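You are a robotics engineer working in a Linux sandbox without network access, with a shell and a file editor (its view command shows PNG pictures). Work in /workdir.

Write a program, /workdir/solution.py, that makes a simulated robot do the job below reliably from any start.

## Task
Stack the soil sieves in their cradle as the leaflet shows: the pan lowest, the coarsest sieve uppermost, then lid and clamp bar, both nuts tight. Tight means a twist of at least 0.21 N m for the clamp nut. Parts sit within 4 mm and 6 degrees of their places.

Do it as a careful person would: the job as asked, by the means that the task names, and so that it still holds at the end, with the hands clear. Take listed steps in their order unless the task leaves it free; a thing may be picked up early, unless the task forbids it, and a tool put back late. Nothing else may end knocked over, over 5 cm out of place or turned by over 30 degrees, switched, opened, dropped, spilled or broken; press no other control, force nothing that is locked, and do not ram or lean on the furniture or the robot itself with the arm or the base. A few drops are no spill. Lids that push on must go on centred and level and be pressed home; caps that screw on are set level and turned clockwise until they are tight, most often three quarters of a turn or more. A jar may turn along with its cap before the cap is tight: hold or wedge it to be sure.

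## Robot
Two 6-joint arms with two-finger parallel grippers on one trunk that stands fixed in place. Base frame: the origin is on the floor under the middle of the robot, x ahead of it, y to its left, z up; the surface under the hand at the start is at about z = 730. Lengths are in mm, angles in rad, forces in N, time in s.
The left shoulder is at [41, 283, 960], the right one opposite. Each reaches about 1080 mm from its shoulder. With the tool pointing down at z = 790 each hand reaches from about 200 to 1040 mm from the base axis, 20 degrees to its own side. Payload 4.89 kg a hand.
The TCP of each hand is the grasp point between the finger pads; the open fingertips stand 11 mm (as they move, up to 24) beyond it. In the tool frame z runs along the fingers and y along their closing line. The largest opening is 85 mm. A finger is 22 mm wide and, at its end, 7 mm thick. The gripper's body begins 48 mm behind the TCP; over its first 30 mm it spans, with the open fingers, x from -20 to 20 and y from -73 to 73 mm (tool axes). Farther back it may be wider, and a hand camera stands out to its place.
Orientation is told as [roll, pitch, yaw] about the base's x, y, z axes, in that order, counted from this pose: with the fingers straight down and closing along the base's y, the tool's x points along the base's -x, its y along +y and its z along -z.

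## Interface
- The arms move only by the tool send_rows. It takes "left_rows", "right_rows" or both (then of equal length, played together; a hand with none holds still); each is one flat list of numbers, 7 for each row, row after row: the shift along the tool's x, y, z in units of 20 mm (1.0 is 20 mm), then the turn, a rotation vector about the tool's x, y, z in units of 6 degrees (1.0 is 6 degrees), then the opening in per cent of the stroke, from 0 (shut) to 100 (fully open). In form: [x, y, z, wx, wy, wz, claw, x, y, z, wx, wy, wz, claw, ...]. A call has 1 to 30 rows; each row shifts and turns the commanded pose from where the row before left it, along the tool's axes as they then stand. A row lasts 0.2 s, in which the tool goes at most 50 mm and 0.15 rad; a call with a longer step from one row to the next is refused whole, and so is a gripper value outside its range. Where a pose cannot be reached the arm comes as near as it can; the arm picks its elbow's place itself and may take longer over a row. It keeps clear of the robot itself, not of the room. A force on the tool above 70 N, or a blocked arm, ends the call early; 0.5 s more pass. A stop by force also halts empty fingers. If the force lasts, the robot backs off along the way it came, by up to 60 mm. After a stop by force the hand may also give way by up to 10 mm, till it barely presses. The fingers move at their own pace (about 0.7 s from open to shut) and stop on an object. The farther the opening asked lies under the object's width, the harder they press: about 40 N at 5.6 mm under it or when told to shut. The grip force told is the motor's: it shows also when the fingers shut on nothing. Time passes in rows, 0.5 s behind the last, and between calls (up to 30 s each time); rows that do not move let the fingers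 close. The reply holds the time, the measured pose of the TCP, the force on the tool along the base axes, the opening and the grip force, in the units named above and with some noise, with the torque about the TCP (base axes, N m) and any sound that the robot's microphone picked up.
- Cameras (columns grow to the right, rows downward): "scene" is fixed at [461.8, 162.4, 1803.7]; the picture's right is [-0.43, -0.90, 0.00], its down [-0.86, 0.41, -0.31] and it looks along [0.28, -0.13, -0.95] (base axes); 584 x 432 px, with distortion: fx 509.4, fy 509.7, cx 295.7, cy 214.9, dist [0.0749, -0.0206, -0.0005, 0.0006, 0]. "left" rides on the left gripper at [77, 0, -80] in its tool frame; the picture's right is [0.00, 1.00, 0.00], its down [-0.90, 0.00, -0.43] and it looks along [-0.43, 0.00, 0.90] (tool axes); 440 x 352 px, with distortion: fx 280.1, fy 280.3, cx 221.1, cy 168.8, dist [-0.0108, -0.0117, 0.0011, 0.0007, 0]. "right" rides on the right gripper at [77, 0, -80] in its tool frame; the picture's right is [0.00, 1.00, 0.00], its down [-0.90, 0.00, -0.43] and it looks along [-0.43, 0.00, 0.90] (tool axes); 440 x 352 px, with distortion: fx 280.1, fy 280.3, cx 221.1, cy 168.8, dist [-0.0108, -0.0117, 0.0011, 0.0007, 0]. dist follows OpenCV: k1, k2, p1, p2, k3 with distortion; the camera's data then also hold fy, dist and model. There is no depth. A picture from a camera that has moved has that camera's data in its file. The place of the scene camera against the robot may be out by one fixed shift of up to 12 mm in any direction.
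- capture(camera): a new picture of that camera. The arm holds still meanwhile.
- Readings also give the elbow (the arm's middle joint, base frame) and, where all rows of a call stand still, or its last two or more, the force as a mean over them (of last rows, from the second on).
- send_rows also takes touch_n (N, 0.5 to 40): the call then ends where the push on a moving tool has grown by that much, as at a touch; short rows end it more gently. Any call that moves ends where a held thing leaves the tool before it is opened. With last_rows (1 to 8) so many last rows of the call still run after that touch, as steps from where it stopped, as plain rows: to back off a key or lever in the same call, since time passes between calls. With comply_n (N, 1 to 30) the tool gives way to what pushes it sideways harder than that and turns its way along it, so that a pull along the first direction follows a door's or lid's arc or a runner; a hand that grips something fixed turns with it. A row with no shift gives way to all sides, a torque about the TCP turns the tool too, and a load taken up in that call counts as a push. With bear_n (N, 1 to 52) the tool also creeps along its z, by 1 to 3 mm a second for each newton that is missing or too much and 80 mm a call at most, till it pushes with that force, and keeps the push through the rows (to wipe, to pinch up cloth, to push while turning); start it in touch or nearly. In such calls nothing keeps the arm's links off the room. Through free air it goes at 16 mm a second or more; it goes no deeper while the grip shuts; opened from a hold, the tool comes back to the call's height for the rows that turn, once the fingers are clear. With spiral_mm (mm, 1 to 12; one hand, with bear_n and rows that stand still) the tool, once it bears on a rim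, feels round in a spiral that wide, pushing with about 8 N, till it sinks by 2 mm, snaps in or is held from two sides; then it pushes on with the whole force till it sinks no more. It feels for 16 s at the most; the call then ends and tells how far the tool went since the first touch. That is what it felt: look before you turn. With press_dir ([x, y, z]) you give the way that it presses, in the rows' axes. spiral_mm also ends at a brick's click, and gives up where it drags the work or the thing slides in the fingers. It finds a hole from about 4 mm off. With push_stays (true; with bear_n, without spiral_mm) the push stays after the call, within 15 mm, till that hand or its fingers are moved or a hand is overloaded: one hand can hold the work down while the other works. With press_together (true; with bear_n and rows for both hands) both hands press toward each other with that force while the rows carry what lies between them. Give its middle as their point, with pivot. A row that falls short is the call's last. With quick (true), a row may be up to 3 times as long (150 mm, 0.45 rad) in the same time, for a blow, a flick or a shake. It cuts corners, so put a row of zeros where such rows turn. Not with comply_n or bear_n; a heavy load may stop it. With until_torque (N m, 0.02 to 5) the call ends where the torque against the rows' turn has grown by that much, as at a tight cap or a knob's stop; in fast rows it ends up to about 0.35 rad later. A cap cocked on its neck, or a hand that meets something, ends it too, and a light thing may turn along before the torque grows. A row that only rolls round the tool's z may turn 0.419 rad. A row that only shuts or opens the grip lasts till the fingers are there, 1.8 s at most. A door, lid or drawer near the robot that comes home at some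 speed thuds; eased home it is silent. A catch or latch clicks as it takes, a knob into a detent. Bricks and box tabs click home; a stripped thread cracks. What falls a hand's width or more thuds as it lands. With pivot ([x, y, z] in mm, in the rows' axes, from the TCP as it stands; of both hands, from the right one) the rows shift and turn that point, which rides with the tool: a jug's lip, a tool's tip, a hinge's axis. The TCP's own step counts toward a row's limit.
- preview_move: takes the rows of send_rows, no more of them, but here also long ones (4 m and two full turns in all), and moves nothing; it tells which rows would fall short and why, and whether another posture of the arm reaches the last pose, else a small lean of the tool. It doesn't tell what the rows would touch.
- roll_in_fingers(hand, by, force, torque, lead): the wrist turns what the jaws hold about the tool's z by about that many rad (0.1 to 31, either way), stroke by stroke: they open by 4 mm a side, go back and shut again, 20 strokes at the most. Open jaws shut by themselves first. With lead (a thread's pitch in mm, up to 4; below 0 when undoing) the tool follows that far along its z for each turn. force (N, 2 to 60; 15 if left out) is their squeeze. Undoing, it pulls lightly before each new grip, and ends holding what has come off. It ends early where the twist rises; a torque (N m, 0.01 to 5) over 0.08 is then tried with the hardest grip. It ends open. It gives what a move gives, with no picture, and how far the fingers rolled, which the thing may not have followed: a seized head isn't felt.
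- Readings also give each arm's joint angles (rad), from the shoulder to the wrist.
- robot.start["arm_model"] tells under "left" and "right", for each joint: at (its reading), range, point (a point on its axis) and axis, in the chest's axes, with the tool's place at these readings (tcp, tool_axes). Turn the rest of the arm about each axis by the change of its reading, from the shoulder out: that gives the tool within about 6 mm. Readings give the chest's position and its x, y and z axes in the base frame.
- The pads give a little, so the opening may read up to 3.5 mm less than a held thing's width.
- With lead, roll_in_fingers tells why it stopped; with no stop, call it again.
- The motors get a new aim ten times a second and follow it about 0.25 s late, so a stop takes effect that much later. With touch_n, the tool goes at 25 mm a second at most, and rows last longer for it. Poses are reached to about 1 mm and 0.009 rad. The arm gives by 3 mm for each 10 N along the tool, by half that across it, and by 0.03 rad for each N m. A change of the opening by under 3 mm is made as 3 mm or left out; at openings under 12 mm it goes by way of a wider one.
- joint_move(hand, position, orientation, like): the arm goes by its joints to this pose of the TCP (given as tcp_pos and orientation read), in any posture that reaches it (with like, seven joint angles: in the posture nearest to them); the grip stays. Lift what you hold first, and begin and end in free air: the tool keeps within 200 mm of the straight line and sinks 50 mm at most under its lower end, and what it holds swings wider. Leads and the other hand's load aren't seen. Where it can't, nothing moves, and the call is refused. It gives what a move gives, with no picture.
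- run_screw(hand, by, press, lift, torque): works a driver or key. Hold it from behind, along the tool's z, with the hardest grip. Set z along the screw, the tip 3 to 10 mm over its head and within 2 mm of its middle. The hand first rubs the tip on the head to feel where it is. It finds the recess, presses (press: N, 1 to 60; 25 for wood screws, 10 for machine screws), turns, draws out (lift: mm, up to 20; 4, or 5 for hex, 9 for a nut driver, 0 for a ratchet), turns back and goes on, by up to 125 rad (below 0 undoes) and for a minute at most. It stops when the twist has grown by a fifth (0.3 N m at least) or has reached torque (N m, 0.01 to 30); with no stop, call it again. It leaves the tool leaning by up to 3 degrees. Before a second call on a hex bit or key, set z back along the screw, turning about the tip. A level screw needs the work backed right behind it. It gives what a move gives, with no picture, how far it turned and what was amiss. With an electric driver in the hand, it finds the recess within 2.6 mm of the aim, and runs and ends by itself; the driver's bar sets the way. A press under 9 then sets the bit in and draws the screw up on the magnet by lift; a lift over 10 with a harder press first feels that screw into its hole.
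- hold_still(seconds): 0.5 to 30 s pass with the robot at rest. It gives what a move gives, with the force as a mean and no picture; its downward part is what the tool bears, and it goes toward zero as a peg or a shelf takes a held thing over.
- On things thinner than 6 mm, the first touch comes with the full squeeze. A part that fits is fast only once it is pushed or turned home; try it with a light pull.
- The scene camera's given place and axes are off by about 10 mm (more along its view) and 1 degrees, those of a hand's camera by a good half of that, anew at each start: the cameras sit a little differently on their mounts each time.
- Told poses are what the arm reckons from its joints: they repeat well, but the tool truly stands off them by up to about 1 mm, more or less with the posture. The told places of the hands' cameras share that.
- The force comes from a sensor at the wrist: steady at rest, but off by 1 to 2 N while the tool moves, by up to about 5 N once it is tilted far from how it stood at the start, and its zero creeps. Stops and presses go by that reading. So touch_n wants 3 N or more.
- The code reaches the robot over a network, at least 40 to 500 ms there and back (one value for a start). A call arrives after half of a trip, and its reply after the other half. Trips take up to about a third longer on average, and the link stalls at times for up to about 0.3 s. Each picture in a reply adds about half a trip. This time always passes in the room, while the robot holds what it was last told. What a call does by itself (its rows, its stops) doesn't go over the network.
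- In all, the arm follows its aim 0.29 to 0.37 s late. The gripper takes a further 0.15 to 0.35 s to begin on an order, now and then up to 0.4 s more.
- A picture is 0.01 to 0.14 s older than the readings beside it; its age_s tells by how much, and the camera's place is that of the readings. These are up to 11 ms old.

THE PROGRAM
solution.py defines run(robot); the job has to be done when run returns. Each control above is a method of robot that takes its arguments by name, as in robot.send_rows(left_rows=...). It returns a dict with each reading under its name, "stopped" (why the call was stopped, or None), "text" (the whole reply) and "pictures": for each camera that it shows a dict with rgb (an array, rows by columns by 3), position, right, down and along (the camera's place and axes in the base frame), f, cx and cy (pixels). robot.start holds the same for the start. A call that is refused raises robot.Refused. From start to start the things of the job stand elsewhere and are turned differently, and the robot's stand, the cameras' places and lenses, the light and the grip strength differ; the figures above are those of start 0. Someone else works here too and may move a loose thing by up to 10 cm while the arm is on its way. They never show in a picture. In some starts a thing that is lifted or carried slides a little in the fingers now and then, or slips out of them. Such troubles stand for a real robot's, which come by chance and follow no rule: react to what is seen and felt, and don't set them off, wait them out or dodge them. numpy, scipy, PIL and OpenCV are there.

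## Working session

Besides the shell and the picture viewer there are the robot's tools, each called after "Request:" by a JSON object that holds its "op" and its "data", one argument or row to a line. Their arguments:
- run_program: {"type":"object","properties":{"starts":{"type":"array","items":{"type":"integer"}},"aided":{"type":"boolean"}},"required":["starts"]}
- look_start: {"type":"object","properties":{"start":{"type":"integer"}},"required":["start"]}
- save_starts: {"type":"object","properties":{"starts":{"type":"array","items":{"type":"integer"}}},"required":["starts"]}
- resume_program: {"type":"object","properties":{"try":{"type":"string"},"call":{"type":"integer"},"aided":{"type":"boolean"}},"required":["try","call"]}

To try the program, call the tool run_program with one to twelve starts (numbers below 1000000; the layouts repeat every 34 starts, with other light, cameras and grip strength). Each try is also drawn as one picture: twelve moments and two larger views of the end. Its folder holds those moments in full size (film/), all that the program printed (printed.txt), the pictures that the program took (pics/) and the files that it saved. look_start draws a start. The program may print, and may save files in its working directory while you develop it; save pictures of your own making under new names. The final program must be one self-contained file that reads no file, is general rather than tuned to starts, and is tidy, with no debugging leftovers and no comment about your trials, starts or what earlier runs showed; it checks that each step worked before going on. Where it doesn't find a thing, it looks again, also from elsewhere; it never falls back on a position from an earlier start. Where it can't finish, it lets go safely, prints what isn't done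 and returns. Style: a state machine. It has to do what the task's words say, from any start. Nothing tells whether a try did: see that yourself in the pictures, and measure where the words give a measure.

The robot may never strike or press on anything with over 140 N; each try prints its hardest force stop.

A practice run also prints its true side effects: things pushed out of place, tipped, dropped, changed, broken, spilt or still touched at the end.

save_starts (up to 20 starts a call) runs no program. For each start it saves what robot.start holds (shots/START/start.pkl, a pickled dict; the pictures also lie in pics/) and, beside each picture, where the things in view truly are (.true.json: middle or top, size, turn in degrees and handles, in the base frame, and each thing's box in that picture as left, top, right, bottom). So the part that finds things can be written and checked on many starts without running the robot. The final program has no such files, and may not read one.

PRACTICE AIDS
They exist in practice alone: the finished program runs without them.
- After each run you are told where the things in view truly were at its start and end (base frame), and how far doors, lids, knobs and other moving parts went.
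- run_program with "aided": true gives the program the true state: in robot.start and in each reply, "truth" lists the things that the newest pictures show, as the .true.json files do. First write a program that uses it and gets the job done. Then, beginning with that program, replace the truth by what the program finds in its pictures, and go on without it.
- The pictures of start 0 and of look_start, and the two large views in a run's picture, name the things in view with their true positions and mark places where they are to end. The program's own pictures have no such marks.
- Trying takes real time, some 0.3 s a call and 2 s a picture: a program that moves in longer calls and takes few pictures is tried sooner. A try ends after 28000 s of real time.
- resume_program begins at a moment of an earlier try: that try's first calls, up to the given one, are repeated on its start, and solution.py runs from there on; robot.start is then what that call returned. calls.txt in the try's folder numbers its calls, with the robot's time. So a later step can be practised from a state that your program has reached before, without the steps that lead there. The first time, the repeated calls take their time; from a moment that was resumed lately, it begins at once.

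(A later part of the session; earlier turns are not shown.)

```bash
cd /workdir && wc -l src/*.py && cat tmp/mk.sh && cat src/70_job.py
```

```text
   91 src/10_geometry.py
  210 src/20_shapes.py
  184 src/30_vision.py
  212 src/40_finding.py
  189 src/50_arm.py
  133 src/60_planning.py
  574 src/70_job.py
   74 src/90_dev.py
 1667 total
#!/bin/bash
# mk.sh [final] | [run_dir call]
cd /workdir
if [ "$1" == final ]; then cat src/[1-7]*.py > solution.py; else cat src/*.py > solution.py; fi
if [ -n "$2" ]; then python3 - "$1" "$2" <<'P'
import sys,pickle,zlib,base64
n=int(sys.argv[2]); nm,d=pickle.load(open('runs/%s/log.pkl'%sys.argv[1],'rb'))['states'][n]
open('solution.py','a').write('\nRESUME=%r\n'%base64.b64encode(zlib.compress(pickle.dumps((n,nm,d)))).decode()); print('resume at',n,nm)
P
fi
python3 -c "exec(open('solution.py').read())"


# --------------------------------------------------------------------- job

# The leaflet's order, with the height of each part's underside over the table.
STEPS = (("pan", 12), ("yellow sieve", 28), ("blue sieve", 50), ("red sieve", 72), ("green sieve", 94),
         ("orange sieve", 116), ("purple sieve", 138), ("lid", 160), ("bar", 171), ("nut", 183), ("nut", 183))
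NUT_PERCH, THREAD_PITCH, NUT_TORQUE = POST_TOP - 4.5, 1.25, 0.3
CARRY_HEIGHT, APPROACH, LEAST_MATCH = 242.0, 35.0, 0.45

# Survey stations (x, y outward, lean) and directions of view (bearing, slant in degrees).
STATIONS = ((620, 470, 0), (620, 190, 0), (810, 190, 0.2), (810, 470, 0.2))
ALL_ROUND = ((-110, 18), (-55, 38), (0, 18), (0, 48), (55, 38), (110, 18))
THREE_SIDES = ((-65, 30), (0, 42), (65, 30))
TWO_SIDES = ((-65, 28), (65, 28))


class State(Enum):
    SURVEY = auto()
    CALIBRATE = auto()
    TAKE_STOCK = auto()
    CHOOSE = auto()
    DRAW_CRADLE = auto()
    INSPECT = auto()
    SEARCH = auto()
    GRASP = auto()
    CARRY = auto()
    LINE_UP = auto()
    SET_DOWN = auto()
    SET_ASIDE = auto()
    SCREW = auto()
    CHECK = auto()
    RETIGHTEN = auto()
    RECOVER = auto()
    FINISH = auto()
    END = auto()


# How often a state may be entered for one step of the leaflet.
PATIENCE = {State.SURVEY: 5, State.DRAW_CRADLE: 4, State.LINE_UP: 40, State.SET_DOWN: 30}


class Upset(Exception):
    """A move was stopped, or the part left the fingers."""


class Job:
    """The state machine: each state is the method of that name, and returns the next state."""

    def __init__(self, robot):
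        self.robot = robot
        self.arms = [Arm(robot, "left"), Arm(robot, "right")]
        self.arm = self.arms[0]      # the arm at work; the other one is parked
        self.table = TABLE
        self.cradle = None
        self.stack = []              # parts that were seen to be seated
        self.loose = []              # parts that lie about
        self.part = None             # the part in the works
        self.held = None             # that part in the tool frame, while it is held
        self.laid = None             # that part in the cradle, till it is checked
        self.seat = self.goal = None
        self.overview, self.close_views = [], []
        self.ground = self.extent = None
        self.misses, self.shunned = 0, []
        self.tight = False
        self.visits = Counter()

    def run(self):
        state = State.SURVEY
        while state is not State.END:
            self.visits[state, len(self.stack)] += 1
            if self.visits[state, len(self.stack)] > PATIENCE.get(state, 14):
                print(f"giving up: no progress in {state.name}")
                state = State.FINISH
            try:
                state = getattr(self, state.name.lower())()
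            except (Upset, self.robot.Refused) as trouble:
                print(f"{state.name}: {trouble}")
                state = State.END if state is State.FINISH else State.RECOVER
        left = [name for name, _ in STEPS[len(self.stack):]] + ["tightening"] * (not self.tight)
        print("not done: " + ", ".join(left) if left else "done: the sieves are stacked and clamped")

    # Getting about.

    def bodies(self, without=None):
        return [body for body in (self.cradle, self.laid, *self.stack, *self.loose) if body and body is not without]

    def room(self, opening=None, without=None, arm=None):
        """The arm's room as it stands, or else that of the bare hand at this opening."""
        arm = arm or self.arm
        if opening is None:
            return Room(arm, self.table, self.bodies(without), arm.opening, self.held)
        return Room(arm, self.table, self.bodies(without), opening)

    def move(self, goal, pace=45.0):
        if self.arm.miss(goal) > 0.5 and not self.arm.go(goal, pace=pace):
            raise Upset(self.arm.reply["stopped"] or "a pose was not reached")

    def travel(self, goal):
        for waypoint in self.room().route(goal):
            if np.linalg.norm((waypoint - self.arm.aim)[:3]) > 3 or waypoint is goal:
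                self.move(waypoint, 25.0 if self.held or waypoint is goal else 45.0)

    def park(self):
        self.travel(tool_pose((540, 470 * self.arm.outward, self.table + 300), 0))

    def use(self, arm):
        if arm is not self.arm:
            self.park()
            self.arm = arm

    def arm_for(self, part):
        """The arm nearer to the part, unless only the other one can take it to a seat."""
        def merit(arm):
            slack = arm.slack(tool_pose(part.face, 0))
            return slack > -30 and any(self.can_serve(arm, seat, 0) for seat in self.seats(part.name)), slack
        return max(self.arms, key=merit)

    def look_round(self, subject, target, distance, directions):
        """Pictures of the target from these directions, or from the nearest ones that the arm can take."""
        arm, room, views = self.arm, self.room(), []
        heading = arm.heading(tool_pose(target, 0))
        if arm.twist(arm.aim) > 0:
            directions = directions[::-1]
        for bearing, slant in directions:
            for share, steeper in product((1, 0.8, 0.6, 0.4, 0.2), (0, 10, 20, -10)):
                pose = arm.viewpoint(target, heading + np.radians(bearing * share), np.radians(slant + steeper), distance)
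                if (arm.reaches(pose) and room.gap(pose) > 22 and room.height(pose) > 45
                        and not overreach(pose, subject, self.table)):
                    self.travel(pose)
                    views.append(arm.look())
                    break
        return views

    # The cradle and its seats.

    def seats(self, name):
        """Where the part of this name may go."""
        if name != "nut":
            return [self.cradle.pose @ frame(UP * dict(STEPS)[name])]
        posts = [self.cradle.pose @ frame((*post, NUT_PERCH)) for post in POSTS]
        nuts = [body for body in (*self.stack, self.laid) if body and body.shape is NUT]
        return [post for post in posts if all(apart(post, nut.pose) > 20 for nut in nuts)]

    def can_serve(self, arm, seat, spare):
        return arm.slack(tool_pose((*seat[:2, 3], self.table + CARRY_HEIGHT), 0)) > spare

    def handy(self, pose, spare):
        """Whether a cradle at this pose is near enough for the arms that have parts left to put in."""
        for part in self.loose:
            arm = max(self.arms, key=lambda arm: arm.slack(tool_pose(part.face, 0)))
            spots = [(*post, 0) for post in POSTS] if part.shape is NUT else [(0, 0, 0)]
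            if not all(self.can_serve(arm, pose @ frame(spot), spare) for spot in spots):
                return False
        return True

    def shift_cradle(self, cradle):
        """Take the cradle to stand here now, with all that is in it."""
        change = cradle.pose @ inverse(self.cradle.pose)
        for body in filter(None, (*self.stack, self.laid)):
            body.pose = change @ body.pose
        self.cradle = cradle

    def spot_cradle(self, views, area):
        """Look for the cradle afresh in these views; True where it was found."""
        seen = sightings(views, self.table, [CRADLE], area)
        if not seen or seen[0].match < (0.3 if self.stack else 0.55):
            return False
        if self.cradle and abs(wrap(yaw_of(seen[0].pose) - yaw_of(self.cradle.pose))) > np.pi / 2:
            seen[0].pose = seen[0].pose @ frame(axes=turn(UP * np.pi))
        self.cradle = self.cradle or seen[0]
        self.shift_cradle(seen[0].at(frame((*seen[0].pose[:2, 3], self.table), turn(UP * yaw_of(seen[0].pose)))))
        return True

    def follow_cradle(self, views):
        """Measure the cradle in these views; True where they bear it out."""
        for again in (False, True):
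            if again and not self.spot_cradle(views, around(self.cradle.face, 220)):
                break
            cradle = measure(self.cradle, views, self.bodies(self.cradle))
            if cradle.match > 0.55:
                self.shift_cradle(cradle)
                return True
        return False

    # Finding things.

    def survey(self):
        """Look over the whole table, each time from other places."""
        count = sum(n for (state, _), n in self.visits.items() if state is State.SURVEY) - 1
        shift = 45 * compass(np.array(2.4 * count)) * (count > 0)
        self.overview = []
        for arm in self.arms[::-1]:
            self.use(arm)
            views = []
            for x, y, slope in STATIONS:
                station = tool_pose(shift + (x, y * arm.outward, self.table + 300), 0, unit(UP - (slope, 0, 0)))
                self.travel(arm.drawn_in(station))
                views.append(arm.look())
            arm.camera.cast = colour_cast(views, self.table)
            self.overview += views
        if self.ground:
            found = self.follow_cradle(self.overview) or self.spot_cradle(self.overview, WORKTOP)
            return State.TAKE_STOCK if found else State.SURVEY
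        return State.CALIBRATE if self.spot_cradle(self.overview, WORKTOP) else State.SURVEY

    def calibrate(self):
        """Learn how each camera sits on its hand, from the empty cradle."""
        for arm in sorted(self.arms, key=lambda arm: arm is not self.arm):
            self.use(arm)
            views = self.look_round(self.cradle, self.cradle.pose[:3, 3] + UP * 60, 320, ALL_ROUND)
            if len(views) < 3 or not self.spot_cradle(views, around(self.cradle.face, 200)):
                return State.SURVEY
            self.cradle = calibrate(self.cradle, views)
            self.table = self.cradle.pose[2, 3]
            if self.cradle.match < 0.6:
                return State.SURVEY
        return State.TAKE_STOCK if self.overview else State.CHOOSE

    def missing(self):
        return [name for name, _ in STEPS[len(self.stack) + bool(self.laid):]]

    def take_stock(self):
        """Name and place all loose parts from the survey's pictures."""
        self.loose = []
        self.loose = identify(self.overview, self.table + 7, self.missing(), self.bodies())
        if not self.ground:
            self.ground = Ground(self.overview, self.table, self.cradle)
            self.extent = cv2.convexHull(np.array([body.face[:2] for body in self.bodies()], np.float32))
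        self.overview = []
        return State.CHECK if self.stack or self.laid else State.CHOOSE

    def next_part(self):
        """The loose part that is due next, if it is known where one lies."""
        parts = [part for part in self.loose if [part.name] == self.missing()[:1]]
        return min(parts, key=lambda part: apart(part.pose, self.cradle.pose), default=None)

    def choose(self):
        if len(self.stack) == len(STEPS):
            return State.RETIGHTEN
        self.part = self.next_part()
        if not self.part:
            return State.SURVEY
        if not self.handy(self.cradle.pose, 6) and self.visits[State.DRAW_CRADLE, len(self.stack)] < 3:
            return State.DRAW_CRADLE
        self.use(self.arm_for(self.part))
        return State.INSPECT

    def update(self, part):
        self.loose[self.loose.index(self.part)] = self.part = part

    def confirmed(self, part, views):
        """The part measured in these views, or None where they do not show it there."""
        others = self.bodies(part)
        found = measure(part, views, others)
        sure = min(rate(found, [view], others) for view in views) > LEAST_MATCH - 0.1 and found.match > LEAST_MATCH
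        return found if sure and name_of(found, views, others) == part.name else None

    def inspect(self):
        """Measure the part from close by."""
        part = self.part
        self.arm.grip(STROKE)
        self.close_views = self.look_round(part, part.face, HOLDS[part.shape].sight, TWO_SIDES)
        found = self.close_views and self.confirmed(part, self.close_views)
        if not found:
            return State.SEARCH
        self.update(found)
        return State.GRASP

    def search(self):
        """Look round the place where the part was last known to be."""
        place = np.array([*self.part.face[:2], self.table + 20])
        views = self.look_round(self.part, place, 320, THREE_SIDES)
        self.loose.remove(self.part)
        near = [body for body in self.loose if np.abs(body.face - place).max() < 200]
        self.loose = [body for body in self.loose if body not in near]
        names = Counter(self.missing()) - Counter(body.name for body in self.loose)
        found = identify(views, self.table + 7, list(names.elements()), self.bodies(), around(place, 260))
        names -= Counter(body.name for body in found)
        self.loose += found + [body for body in near if names[body.name] and not any(overlap(body, b) for b in found)]
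        return State.CHOOSE

    # Bringing the cradle within reach.

    def plan_tow(self):
        """The arm, the grip on a post, the way to draw it, and where the cradle should then stand."""
        rim, options = self.cradle.shape.skin[self.cradle.shape.skin[:, 2] < 3], []
        for end, bearing in product((-1, 1), np.radians(range(105, 256, 15))):
            direction, crowding = compass(bearing), 0.0
            for k, pose in enumerate(towed(self.cradle, end, 240 * direction), 1):
                points = apply(pose, rim)
                nearest = min([body.distance(points + 10 * UP).min() for body in self.loose] + [50])
                crowding += max(12 - self.ground.room(points).min(), 0) * min(k / 3, 1) + max(20 - nearest, 0)
                crowding += max(self.extent[..., 0].min() - 10 - points[:, 0].min(), 0)
                if self.handy(pose, 15):
                    options.append((10 * k + 3 * crowding, end, 10 * k * direction, pose))
                    break
        for _, end, way, pose in sorted(options, key=lambda option: option[0]):
            for yaw, arm in product((0, -0.4, 0.4), sorted(self.arms, key=lambda arm: -arm.outward * pose[1, 3])):
                grip = post_grip(self.cradle, end, yaw)
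                room = Room(arm, self.table, self.loose + self.stack, 50)
                poses = [backed(grip, 60), grip, moved(grip, way / 2), moved(grip, way), backed(moved(grip, way), 60)]
                if all(arm.reaches(step) and room.gap(step) > 8 for step in poses):
                    return arm, end, yaw, way
        return None

    def draw_cradle(self):
        """Draw the cradle nearer by one of its posts."""
        plan = self.plan_tow()
        if not plan:
            return State.CHOOSE
        arm, end, yaw, way = plan
        self.use(arm)
        arm.grip(50)
        grip = post_grip(self.cradle, end, yaw)
        self.travel(backed(grip, 60))
        if arm.go(grip, pace=8, touch_n=6) and 4 < arm.grip(0) < 14:
            start = arm.pose
            arm.go(moved(arm.aim, way), pace=5, touch_n=25)
            drawn = (arm.pose - start)[:3, 3] * (1, 1, 0)
            self.shift_cradle(self.cradle.at([self.cradle.pose, *towed(self.cradle, end, drawn)][-1]))
        arm.grip(50)
        self.move(backed(arm.aim, 60), 20)
        arm.grip(STROKE)
        return State.CHECK if self.stack else State.CALIBRATE

    # Taking a part.

    def feel_in(self, grip):
        """Bring the open fingers from before the part to the grip, and shut them; True if they hold it."""
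        arm, hold = self.arm, HOLDS[self.part.shape]
        self.move(backed(grip, 24), 10)
        arm.settle(backed(grip, 24))
        if not arm.go(backed(arm.aim, -24), pace=4, touch_n=4):
            if apply(inverse(arm.pose), grip[:3, 3])[2] > 8:
                return False
            self.move(backed(arm.aim, 1.5), 2)
        return -4 < arm.grip(0) - hold.width < 3.5

    def let_go(self, rise=APPROACH):
        """Open the fingers and draw them back."""
        self.held = None
        self.arm.grip(HOLDS[self.part.shape].opening)
        self.move(self.arm.drawn_in(moved(self.arm.aim, UP * rise), 2), 12)

    def grasp(self):
        arm, hold = self.arm, HOLDS[self.part.shape]
        grip = choose_grip(self.room(hold.opening, self.part), self.part, APPROACH, self.shunned)
        if grip is None:
            return State.SEARCH
        arm.grip(hold.opening)
        self.travel(backed(grip, APPROACH))
        found = self.confirmed(self.part, [*self.close_views, arm.look()])
        if not found:
            return State.SEARCH
        grip = moved(grip, found.face - self.part.face)
        self.update(found)
        if not self.feel_in(grip):
            self.shunned.append(grip)
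            self.let_go()
            return State.INSPECT
        self.held = found.at(inverse(arm.pose) @ found.pose)
        self.loose.remove(found)
        self.move(arm.drawn_in(moved(arm.aim, UP * APPROACH), 2), 8)
        if not self.see_held(arm.look()):
            self.shunned.append(grip)
            return State.SET_ASIDE
        self.misses = 0
        return State.CARRY

    def holding(self):
        return bool(self.held) and abs(self.arm.opening - HOLDS[self.held.shape].width) < 5

    def see_held(self, view):
        """Measure how the part sits in the fingers; True where the picture shows it."""
        if not self.holding():
            raise Upset("the part is not in the fingers")
        guess = self.held.at(self.arm.pose @ self.held.pose)
        found = fit(guess, [view], (2, 2, 2, 0.04, 0.04, 0.02), self.bodies(), (8, 6, 4, 3, 2, 2))
        if found.match < 0.85 * guess.match:
            found = max(found, measure(guess, [view], self.bodies(), 20), key=lambda body: body.match)
        if found.match > LEAST_MATCH:
            self.held = found.at(inverse(self.arm.pose) @ found.pose)
        return found.match > LEAST_MATCH

    # Putting it in.

    def carry(self):
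        """Take the part to a little above its seat."""
        hold, seats = HOLDS[self.held.shape], self.seats(self.held.name)
        rise = max(self.table + POST_TOP + 15 - seats[0][2, 3], hold.hover)
        self.goal = choose_placing(self.room(hold.opening), self.held, seats, rise)
        if self.goal is None:
            return State.SET_ASIDE
        self.seat = min(seats, key=lambda seat: apart(seat, self.goal @ self.held.pose))
        self.travel(moved(self.goal, UP * hold.hover))
        return State.LINE_UP

    def line_up(self):
        """See the part and what it goes on in one picture, and aim accordingly."""
        view = self.arm.look()
        if not self.see_held(view):
            return State.SET_ASIDE
        nests = self.stack and self.held.shape in (SIEVE, LID)
        base = self.stack[-1] if nests else self.cradle
        others = [*self.bodies(base), self.held.at(self.arm.pose @ self.held.pose)]
        seen = fit(base, [view], (1.5, 1.5, 1e-3, 1e-5, 1e-5, 0.01), others, (6, 4, 3, 2, 2))
        if seen.match < 0.3 or apart(seen.pose, base.pose) > 4:
            return State.SET_ASIDE
        seat = self.seat
        if self.held.shape not in (BAR, NUT):
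            seat = frame((*seen.pose[:2, 3], seat[2, 3]), seat[:3, :3])
        goal = seated_from(self.goal, self.held, seat)
        if np.linalg.norm((goal - self.goal)[:3, 3]) > 8 or np.linalg.norm(turn_between(goal, self.goal)) > 0.08:
            return State.CARRY
        self.goal = goal
        return State.SET_DOWN

    def feel_down(self, goal, beyond):
        """Lower the part till it bears, at most so far beyond the goal; return its height over the goal."""
        arm, before = self.arm, np.inf
        for force in (4, 5, 6):
            arm.go(moved(arm.aim, UP * (goal[2, 3] - beyond - arm.pose[2, 3])), pace=2, touch_n=force)
            if not self.holding() or "left the tool" in (arm.reply["stopped"] or ""):
                raise Upset("the part left the fingers")
            height = arm.pose[2, 3] - goal[2, 3]
            if height < 1 or height > before - 1.5:
                break
            before = height
        return height

    def set_down(self):
        """Feel the part into its seat; where it stays high, lift it and try again a little aside."""
        arm, hold = self.arm, HOLDS[self.held.shape]
        goal = moved(self.goal, 1.4 * compass(np.array(2.4 * self.misses)) * (self.misses > 1))
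        self.move(moved(goal, UP * hold.entry), 8)
        arm.settle(moved(goal, UP * hold.entry))
        if self.feel_down(goal, 3) > 2:
            self.misses += 1
            self.move(moved(arm.aim, UP * (goal[2, 3] + hold.hover - arm.pose[2, 3])), 5)
            return State.LINE_UP if self.misses < 8 else State.SET_ASIDE
        self.laid = self.held.at(arm.pose @ self.held.pose)
        self.let_go()
        return State.SCREW if self.laid.shape is NUT else State.CHECK

    def free_spots(self):
        """Poses at which the held part may lie level on the table or on a board, the nearest first."""
        shape, spots = self.held.shape, []
        rim = np.vstack([(shape.size + 12) * compass(np.linspace(0, 2 * np.pi, 24)), np.zeros(3)])
        rim[:, 1] *= 1 if shape.round else 0.35
        here = (self.arm.pose @ self.held.pose)[:3, 3]
        for place in level_grid(np.arange(690, 910, 15.0), np.arange(-500, 501, 15.0), self.table).reshape(-1, 3):
            if cv2.pointPolygonTest(self.extent, tuple(map(float, place[:2])), False) > 0:
                for yaw in (0,) if shape.round else (0, np.pi / 2):
                    pose = frame(place, turn(UP * yaw))
                    points = apply(pose, rim)
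                    gap = min(body.distance(points + 10 * UP).min() for body in self.bodies())
                    bare = np.mean(self.ground.room(points) > 0)
                    if gap > 10 and self.arm.slack(tool_pose(place + 60 * UP, 0)) > 25:
                        cost = np.linalg.norm(place - here) + 2000 * min(bare, 1 - bare) - 4 * min(gap, 40)
                        spots.append((cost, pose))
        return [pose for _, pose in sorted(spots, key=lambda spot: spot[0])]

    def set_aside(self):
        """Put the part down level on a free spot, to take it afresh."""
        room = self.room(HOLDS[self.held.shape].opening)
        placings = (choose_placing(room, self.held, [spot], 60) for spot in self.free_spots()[:60])
        goal = next((placing for placing in placings if placing is not None), None)
        if goal is None:
            return State.CARRY
        self.travel(moved(goal, UP * 40))
        self.see_held(self.arm.look())
        self.feel_down(goal, 12)
        self.part = self.held.at(self.arm.pose @ self.held.pose)
        self.loose.append(self.part)
        self.let_go()
        return State.CHECK

    # The nuts.

    def turn_nut(self, nut):
        """Take the nut on its post from straight above and turn it till it is tight; True where it is."""
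        arm, hold = self.arm, HOLDS[NUT]
        grip = tool_pose(nut.pose[:3, 3] + UP * (hold.middle - hold.depth + finger_reach(hold.width)), 0)
        grip = tool_pose(grip[:3, 3], arm.heading(grip))
        arm.grip(hold.opening)
        self.travel(arm.drawn_in(backed(grip, 26), 2))
        seen = fit(nut, [arm.look()], (1, 1, 0.7, 0.03, 0.03, 0.01), self.bodies(nut), (8, 6, 4, 3, 2, 2))
        tight = False
        if seen.match > LEAST_MATCH and self.feel_in(moved(grip, seen.face - nut.face)):
            for _ in range(3):
                arm.read(self.robot.roll_in_fingers(hand=arm.side, by=20, lead=THREAD_PITCH, torque=NUT_TORQUE))
                arm.aim = arm.pose
                tight = "torque" in (arm.reply["stopped"] or "")
                if arm.reply["stopped"]:
                    break
        self.let_go()
        return tight

    def screw(self):
        if self.turn_nut(self.laid):
            self.laid.pose[2, 3] = self.table + STEPS[-1][1]
        return State.CHECK

    def retighten(self):
        """Go over the first nut again, now that both bear on the bar."""
        first = self.stack[-2]
        self.use(max(self.arms, key=lambda arm: (arm is self.arm) * 50 + arm.slack(tool_pose(first.face, 0))))
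        self.tight = self.turn_nut(first)
        return State.FINISH if self.tight else State.RETIGHTEN

    # Checking, and coping.

    def check(self):
        """Measure the cradle with the arm that works next, and see that the last part is seated."""
        upcoming = self.next_part()
        self.use(self.arm_for(upcoming) if upcoming else self.arm)
        self.arm.grip(STROKE)
        top = self.laid or (self.stack[-1] if self.stack else self.cradle)
        target = np.array([*self.cradle.pose[:2, 3], (top.face[2] + self.table) / 2 + 30])
        views = self.look_round(self.cradle, target, 280, THREE_SIDES)
        if len(views) < 2 or not self.follow_cradle(views):
            return State.SURVEY
        if not self.laid and self.stack:
            self.laid = self.stack.pop()
        if self.laid:
            found = self.confirmed(self.laid, views)
            self.laid = None
            height = self.table + STEPS[len(self.stack)][1]
            if not found or found.pose[2, 3] < height - 4:
                return State.CHOOSE
            off = min(apart(found.pose, seat) for seat in self.seats(found.name))
            if off < 3 and found.pose[2, 3] < height + 2 and tilt_of(found.pose) < 0.06:
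                self.stack.append(found)
                self.shunned = []
            elif found.shape is NUT and off < 3:
                self.laid = found
                return State.SCREW
            else:
                self.loose.append(found)
        return State.CHOOSE

    def recover(self):
        """After a stop or a loss: get clear, and find out how things stand."""
        arm, lost = self.arm, self.held
        arm.rest(1.0)
        if self.holding():
            arm.go(arm.drawn_in(moved(arm.aim, UP * APPROACH), 2), pace=8)
            return State.SET_ASIDE
        self.held = None
        if not lost:
            arm.grip(max(arm.opening, 40))
            arm.go(arm.drawn_in(moved(arm.aim, UP * APPROACH), 2), pace=8)
            return State.SURVEY
        place = (arm.pose @ lost.pose)[:3, 3]
        seat = min(self.seats(lost.name), key=lambda seat: apart(seat, frame(place)))
        arm.go(arm.drawn_in(moved(arm.aim, UP * APPROACH), 2), pace=8)
        if apart(seat, frame(place)) < 45:
            self.laid = lost.at(seat)
            return State.CHECK
        self.part = lost.at(frame((*place[:2], self.table + 7)))
        self.loose.append(self.part)
        return State.SEARCH

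    def finish(self):
        """Leave the hands empty and clear."""
        if self.holding():
            self.set_aside()
        self.park()
        return State.END


def run(robot):
    Job(robot).run()
```

```bash
cd /workdir && cat src/60_planning.py src/50_arm.py
```

```text
# ---------------------------------------------------------------- planning

FINGER_HALF_WIDTH = 11.0
LEAFLET_FOOT, LEAFLET_LEAN = 985.0, 0.36


@dataclass(frozen=True)
class Hold:
    """How a part is taken; heights count from its underside."""
    width: float     # between the pads
    opening: float   # of the fingers before and after
    middle: float    # height of the place that the pads press
    depth: float     # how far the fingertips pass that place
    floor: float     # least height of the fingertips
    sight: float     # camera distance for measuring the part
    hover: float     # height over its seat from which it is lined up
    entry: float     # height over its seat from which it is felt in


HOLDS = {PAN: Hold(80, 85, 16, 7, 7.5, 170, 22, 10), SIEVE: Hold(80, 85, 18, 8, 8.5, 170, 22, 10),
         LID: Hold(18, 40, 21, 7, 12.5, 170, 22, 10), BAR: Hold(34, 56, 7, 6, 1, 200, 38, 29),
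         NUT: Hold(30, 50, 11, 6, 1, 145, 20, 10)}


def overreach(pose, subject, table):
    """How far the hand passes into the place where the leaflet may stand behind the subject."""
    foot = max(LEAFLET_FOOT, subject.skin[:, 0].max() + 24)
    points = apply(pose, PALM.skin)
    return max(float(np.max(points[:, 0] - LEAFLET_LEAN * (points[:, 2] - table))) - foot, 0.0)


def fingertips(opening):
    """The outer corners of the fingertips in the tool frame."""
    return np.array(list(product((-FINGER_HALF_WIDTH, FINGER_HALF_WIDTH), (-opening / 2 - 7, opening / 2 + 7),
                                 [finger_reach(opening)])))


def grips(part):
    """Tool poses that take the part by its sides, each with its awkwardness.

    The tool may pitch about the closing line; on the bar it may also lean across it.
    """
    hold, round_part = HOLDS[part.shape], part.shape.round
    tips = np.vstack([fingertips(hold.width), fingertips(hold.opening)])
    lowest = part.skin[:, 2].min() + 1
    for yaw, pitch, roll in product(range(0, 360, 15 if round_part else 180), range(-45, 46, 5),
                                    [0] if round_part else range(-32, 33, 4)):
        angles = np.radians([yaw, roll, pitch])
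        pose = part.pose @ frame(UP * hold.middle, Rotation.from_euler("ZXY", angles).as_matrix() @ FINGERS_DOWN)
        spare = hold.middle - hold.floor - FINGER_HALF_WIDTH * abs(np.sin(angles[2]))
        above = apply(pose, tips - UP * finger_reach(hold.width))[:, 2].min() - lowest
        depth = min(hold.depth, spare / np.cos(angles[2]), above / max(-pose[2, 2], 0.1))
        if depth > (2 if roll else 3):
            yield (abs(pitch) + 3 * abs(roll) + 2 * (hold.depth - depth),
                   pose @ frame(UP * (depth - finger_reach(hold.width))))


def backed(pose, distance):
    return pose @ frame(UP * -distance)


def choose_grip(room, part, approach, shunned=()):
    """The handiest grip that the arm reaches clear of other things; None if there is none."""
    arm, options = room.arm, []
    for cost, pose in grips(part):
        ends = (pose, backed(pose, approach))
        if all(arm.reaches(end, 4) for end in ends) and apply(pose, PALM.skin)[:, 2].min() > room.table + 25:
            cost += 6 * abs(arm.twist(pose)) + 20 * np.arccos(-pose[2, 2]) + 0.5 * max(20 - arm.slack(pose), 0)
            cost += 25 * sum(np.linalg.norm(turn_between(pose, other)) < 0.2 for other in shunned)
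            options.append((cost + 3 * overreach(pose, part, room.table), ends))
    best, least = None, np.inf
    for cost, ends in sorted(options, key=lambda option: option[0]):
        if cost > least:
            break
        gap = min(map(room.gap, ends))
        cost += 3 * max(12 - gap, 0)
        if gap > 0 and cost < least:
            best, least = ends[0], cost
    return best


def squared(held):
    """The held part as the pads set it: midway between them and square to them."""
    across = held.pose[:3, 1] if not held.shape.round else unit(np.cross(held.pose[:3, 2], (1, 0, 0)))
    middle = frame(UP * HOLDS[held.shape].middle)
    pose = moved(held.pose @ middle, rotation=np.cross(across, (0, np.sign(across[1]), 0)))
    pose[1, 3] = 0
    return held.at(pose @ inverse(middle))


def righted(held, share):
    """The held part turned toward the tool's axis by this share of its slant."""
    axis = held.pose[:3, 2]
    return held.at(moved(held.pose, rotation=unit(np.cross(UP, axis)) * np.arccos(np.clip(-axis[2], -1, 1)) * share))


def choose_placing(room, held, seats, rise):
    """The handiest tool pose that puts the held part on one of the seats from straight above."""
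    arm, options = room.arm, []
    for seat in seats:
        for spin in np.radians(range(0, 360, 5 if held.shape.round else 180)):
            pose = seat @ frame(axes=turn(UP * spin)) @ inverse(held.pose)
            way = [moved(pose, UP * height) for height in np.linspace(0, rise, int(2 + rise / 40))]
            if all(arm.reaches(step, 3) for step in way) and apply(pose, PALM.skin)[:, 2].min() > room.table + 25:
                gap = min(room.gap(step, seat[2, 3] + SKIRT + 1) for step in way)
                cost = 3 * abs(arm.twist(pose)) - min(gap, 25) + 0.5 * max(20 - arm.slack(way[-1]), 0)
                options += [(cost, pose)] if gap > 5 and room.gap(pose) > -2 else []
    return min(options, key=lambda option: option[0])[1] if options else None


def seated_from(pose, held, seat):
    """The tool pose nearest to this one that has the held part on the seat."""
    spin = yaw_of(pose @ held.pose) - yaw_of(seat)
    spin = spin if held.shape.round else np.pi * np.round(spin / np.pi)
    return seat @ frame(axes=turn(UP * spin)) @ inverse(held.pose)


def towed(cradle, end, way):
    """The cradle's poses as the post at one end is drawn along a straight way; the rest trails behind."""
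    post, yaw, poses = apply(cradle.pose, (end * POST_X, 0, 0)), yaw_of(cradle.pose), []
    count = int(np.ceil(np.linalg.norm(way) / 10))
    for k in range(1, count + 1):
        yaw += end * np.cross(compass(np.array(yaw)), way / count)[2] / 175
        poses.append(frame(post + way * k / count - end * POST_X * compass(np.array(yaw)), turn(UP * yaw)))
    return poses


def post_grip(cradle, end, yaw):
    """Tool pose that takes a post low down, from the robot's side."""
    axis = UP * np.cos(0.84) - compass(np.array(yaw)) * np.sin(0.84)
    return tool_pose(apply(cradle.pose, (end * POST_X, 0, 52)) + 14 * axis, yaw, axis)


# -------------------------------------------------------------------- arms

STROKE = 85.0
WRIST_RADIUS = 55.0
MOST_TWIST = np.radians(160)


class Arm:
    """One arm: its readings, its reach, and moves between poses in the base frame."""

    def __init__(self, robot, side):
        self.robot, self.side = robot, side
        self.outward = 1 if side == "left" else -1
        self.camera = Camera()
        self.read(robot.start)
        self.claw = min(100 * self.opening / STROKE, 100.0)
        self.aim = self.pose
        self.eye = apply(inverse(self.pose), robot.start["pictures"][side]["position"])
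        self.measure(robot.start)

    def measure(self, start):
        """Take the lengths of the links from the arm's model."""
        model = start["arm_model"][self.side]
        chest = frame(start["chest position"], np.array(start["chest axes"]).T)
        base, _, _, elbow, wrist, bend, flange = apply(chest, model["point"])
        hinge, along = np.array(model["axis"][1]), np.array(model["tool_axes"][2])
        centre = flange + along * ((bend - flange) @ along)
        upper = elbow - base
        self.base = base
        self.hand_length = float(np.linalg.norm(centre - apply(chest, model["tcp"])))
        self.offset = float((centre - base) @ hinge)
        self.link = float((centre - wrist) @ unit(np.cross(along, hinge)))
        self.full_stretch = float(np.linalg.norm(upper - hinge * (upper @ hinge)) + np.linalg.norm(wrist - elbow))

    def read(self, reply):
        position, angles, self.force, self.moment, self.opening = (
            np.array(reply[f"{self.side}_{name}"], float)[()]
            for name in ("tcp_pos", "orientation", "ft_force", "moment", "grip_width"))
        self.pose = frame(position, Rotation.from_euler("xyz", angles).as_matrix() @ FINGERS_DOWN)
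        self.reply = reply

    # What the arm can reach.

    def heading(self, pose):
        """Compass direction in which the arm stretches to this pose."""
        centre = pose[:3, 3] - pose[:3, 2] * self.hand_length - self.base
        return float(np.arctan2(centre[1], centre[0]) - np.arcsin(self.offset / max(np.hypot(*centre[:2]), 200)))

    def wrist(self, pose):
        """The three joints of the wrist at this pose, from the hand toward the elbow."""
        hinge = compass(np.array(self.heading(pose) + np.pi / 2))
        first = pose[:3, 3] - pose[:3, 2] * self.hand_length
        second = first - self.link * unit(np.cross(pose[:3, 2], hinge))
        return np.array([first, second, second - hinge * self.offset])

    def limb(self, pose):
        """Points along the wrist and the forearm at this pose."""
        joints = self.wrist(pose)
        back = self.base - joints[2]
        rise = np.arccos(min(np.linalg.norm(back) / self.full_stretch, 1))
        forearm = turn(unit(np.cross(back, UP)) * rise) @ unit(back)
        return np.vstack([joints, (joints[1:] + joints[:-1]) / 2, joints[2] + np.outer((60, 120, 180, 240), forearm)])

    def slack(self, pose):
        """How much farther than this pose the arm could stretch."""
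        return self.full_stretch - float(np.linalg.norm(self.wrist(pose)[2] - self.base))

    def twist(self, pose):
        """The wrist's turn at this pose, zero with the camera toward the shoulder."""
        return wrap(tool_yaw(pose) - self.heading(pose))

    def reaches(self, pose, spare=6.0):
        return self.slack(pose) > spare and abs(self.twist(pose)) < MOST_TWIST

    def drawn_in(self, pose, spare=15.0):
        """The pose, brought toward the shoulder if it is too far out."""
        while self.slack(pose) < spare:
            pose = moved(pose, -5 * compass(np.array(self.heading(pose))))
        return pose

    def viewpoint(self, target, bearing, slant, distance):
        """Tool pose from which the camera, looking along the bearing, sees the target past the fingers."""
        ahead = compass(np.array(bearing))
        tilt = slant - np.radians(15)
        pose = tool_pose(np.zeros(3), bearing, UP * np.cos(tilt) - ahead * np.sin(tilt))
        eye = target + distance * (UP * np.cos(slant) - ahead * np.sin(slant))
        return moved(pose, eye - apply(pose, self.eye))

    def path(self, start, goal, pace, turn_pace=0.13):
        """Poses on the straight way to the goal; the wrist never turns through its stop."""
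        yaws = [self.heading(p) + self.twist(p) for p in (start, goal)]
        swing = np.hypot(np.linalg.norm(goal[:3, 2] - start[:3, 2]), yaws[1] - yaws[0])
        count = int(np.ceil(max(np.linalg.norm(goal[:3, 3] - start[:3, 3]) / pace, swing / turn_pace, 1e-3)))
        return [tool_pose(start[:3, 3] * (1 - s) + goal[:3, 3] * s, yaws[0] * (1 - s) + yaws[1] * s,
                          -unit(start[:3, 2] * (1 - s) + goal[:3, 2] * s))
                for s in np.arange(1, count + 1) / count]

    def through(self, goals, pace, turn_pace=0.13):
        poses = [goals[0]]
        for goal in goals[1:]:
            poses += self.path(poses[-1], goal, pace, turn_pace)
        return poses

    # Moving.  Rows count from the commanded pose, which is kept track of as the aim.

    def play(self, poses, **options):
        """Send the rows that lead through the poses.  True where the call ran to its end."""
        poses, rows = [self.aim, *poses], []
        for before, after in zip(poses, poses[1:]):
            step = inverse(before) @ after
            rows += [*step[:3, 3] / 20, *turn_between(np.eye(4), step) / np.radians(6), self.claw]
        self.read(self.robot.send_rows(**{f"{self.side}_rows": [float(v) for v in rows]}, **options))
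        stopped = bool(self.reply["stopped"])
        self.aim = min(self.through(poses, 0.25, 0.002), key=self.miss) if stopped else poses[-1]
        push = np.linalg.norm(self.force)
        astray = self.miss(self.aim) > 6 + 0.4 * push
        if astray or "is now the measured one" in self.reply["text"]:
            self.aim = self.pose
        elif push < 4 and np.linalg.norm(poses[-1][:3, 3] - poses[0][:3, 3]) > 30:
            self.aim = moved(self.aim, 0.3 * (self.pose - self.aim)[:3, 3], 0.3 * turn_between(self.aim, self.pose))
        return not (stopped or astray)

    def miss(self, pose):
        """How far the tool stands from the pose, its turn included."""
        return np.linalg.norm((self.pose - pose)[:3, 3]) + 40 * np.linalg.norm((self.pose - pose)[:3, :3])

    def go(self, *goals, pace=45.0, **options):
        """Move through the goals in straight lines.  True where the last one was reached."""
        poses = self.through([self.aim, *goals], pace)
        return all(self.play(poses[k:k + 30], **options) for k in range(1, len(poses), 30))

    def settle(self, goal):
        """Take out what the last move has left between the tool and the goal."""
        for _ in range(2):
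            shift, rotation = (goal - self.pose)[:3, 3], turn_between(self.pose, goal)
            if np.linalg.norm(shift[:2]) > 0.6 or np.linalg.norm(rotation) > 0.008:
                self.go(moved(self.aim, shift, rotation))

    def grip(self, opening):
        self.claw = float(np.clip(100 * opening / STROKE, 0, 100))
        self.play([self.aim])
        return self.opening

    def rest(self, seconds=0.5):
        self.read(self.robot.hold_still(seconds=seconds))

    def look(self):
        picture = self.robot.capture(camera=self.side)["pictures"][self.side]
        return View(picture, self.camera, self.pose, self.opening)


class Room:
    """What an arm has to keep clear of: the table and the things on it."""

    def __init__(self, arm, table, bodies, opening, load=None):
        self.arm, self.table = arm, table
        self.points = np.vstack([body.skin for body in bodies] + [np.zeros((1, 3))])
        self.tall = self.points[self.points[:, 2] > self.points[:, 2].max() - 100]
        self.solids = [Body(PALM, np.eye(4)), Body(fingers_shape(opening), np.eye(4))]
        self.solids += [load] if load else []
        self.skin = np.vstack([body.skin for body in self.solids])

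    def gap(self, pose, above=0.0):
        """The least distance of the hand, its load and the wrist from all that stands above this height."""
        gap = np.linalg.norm(self.tall[:, None] - self.arm.limb(pose), axis=2).min() - WRIST_RADIUS
        local = apply(inverse(pose), self.points[self.points[:, 2] >= above])
        local = local[(np.linalg.norm(local[:, :2], axis=1) < 150) & (local[:, 2] < 100)]
        return min([gap] + [body.distance(local).min() for body in self.solids if len(local)])

    def height(self, pose):
        """How high above the table the lowest point of the hand and its load is."""
        return float(apply(pose, self.skin)[:, 2].min() - self.table)

    def raised(self, pose, height):
        return self.arm.drawn_in(moved(pose, UP * max(height - self.height(pose), 0)))

    def route(self, goal):
        """Waypoints to the goal: the lowest way that passes well clear of all things."""
        arm, ways = self.arm, []
        wanted = min(18.0, self.gap(arm.aim) - 2, self.gap(goal) - 2)
        for height in (70, 130, POST_TOP + 22, POST_TOP + 60):
            way = [self.raised(arm.aim, height), self.raised(goal, height), goal]
            gap = min(self.gap(pose) for pose in arm.through([arm.aim, *way], 25, 0.25))
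            if gap >= wanted:
                return way
            ways.append((gap, way))
        return max(ways, key=lambda entry: entry[0])[1]
```

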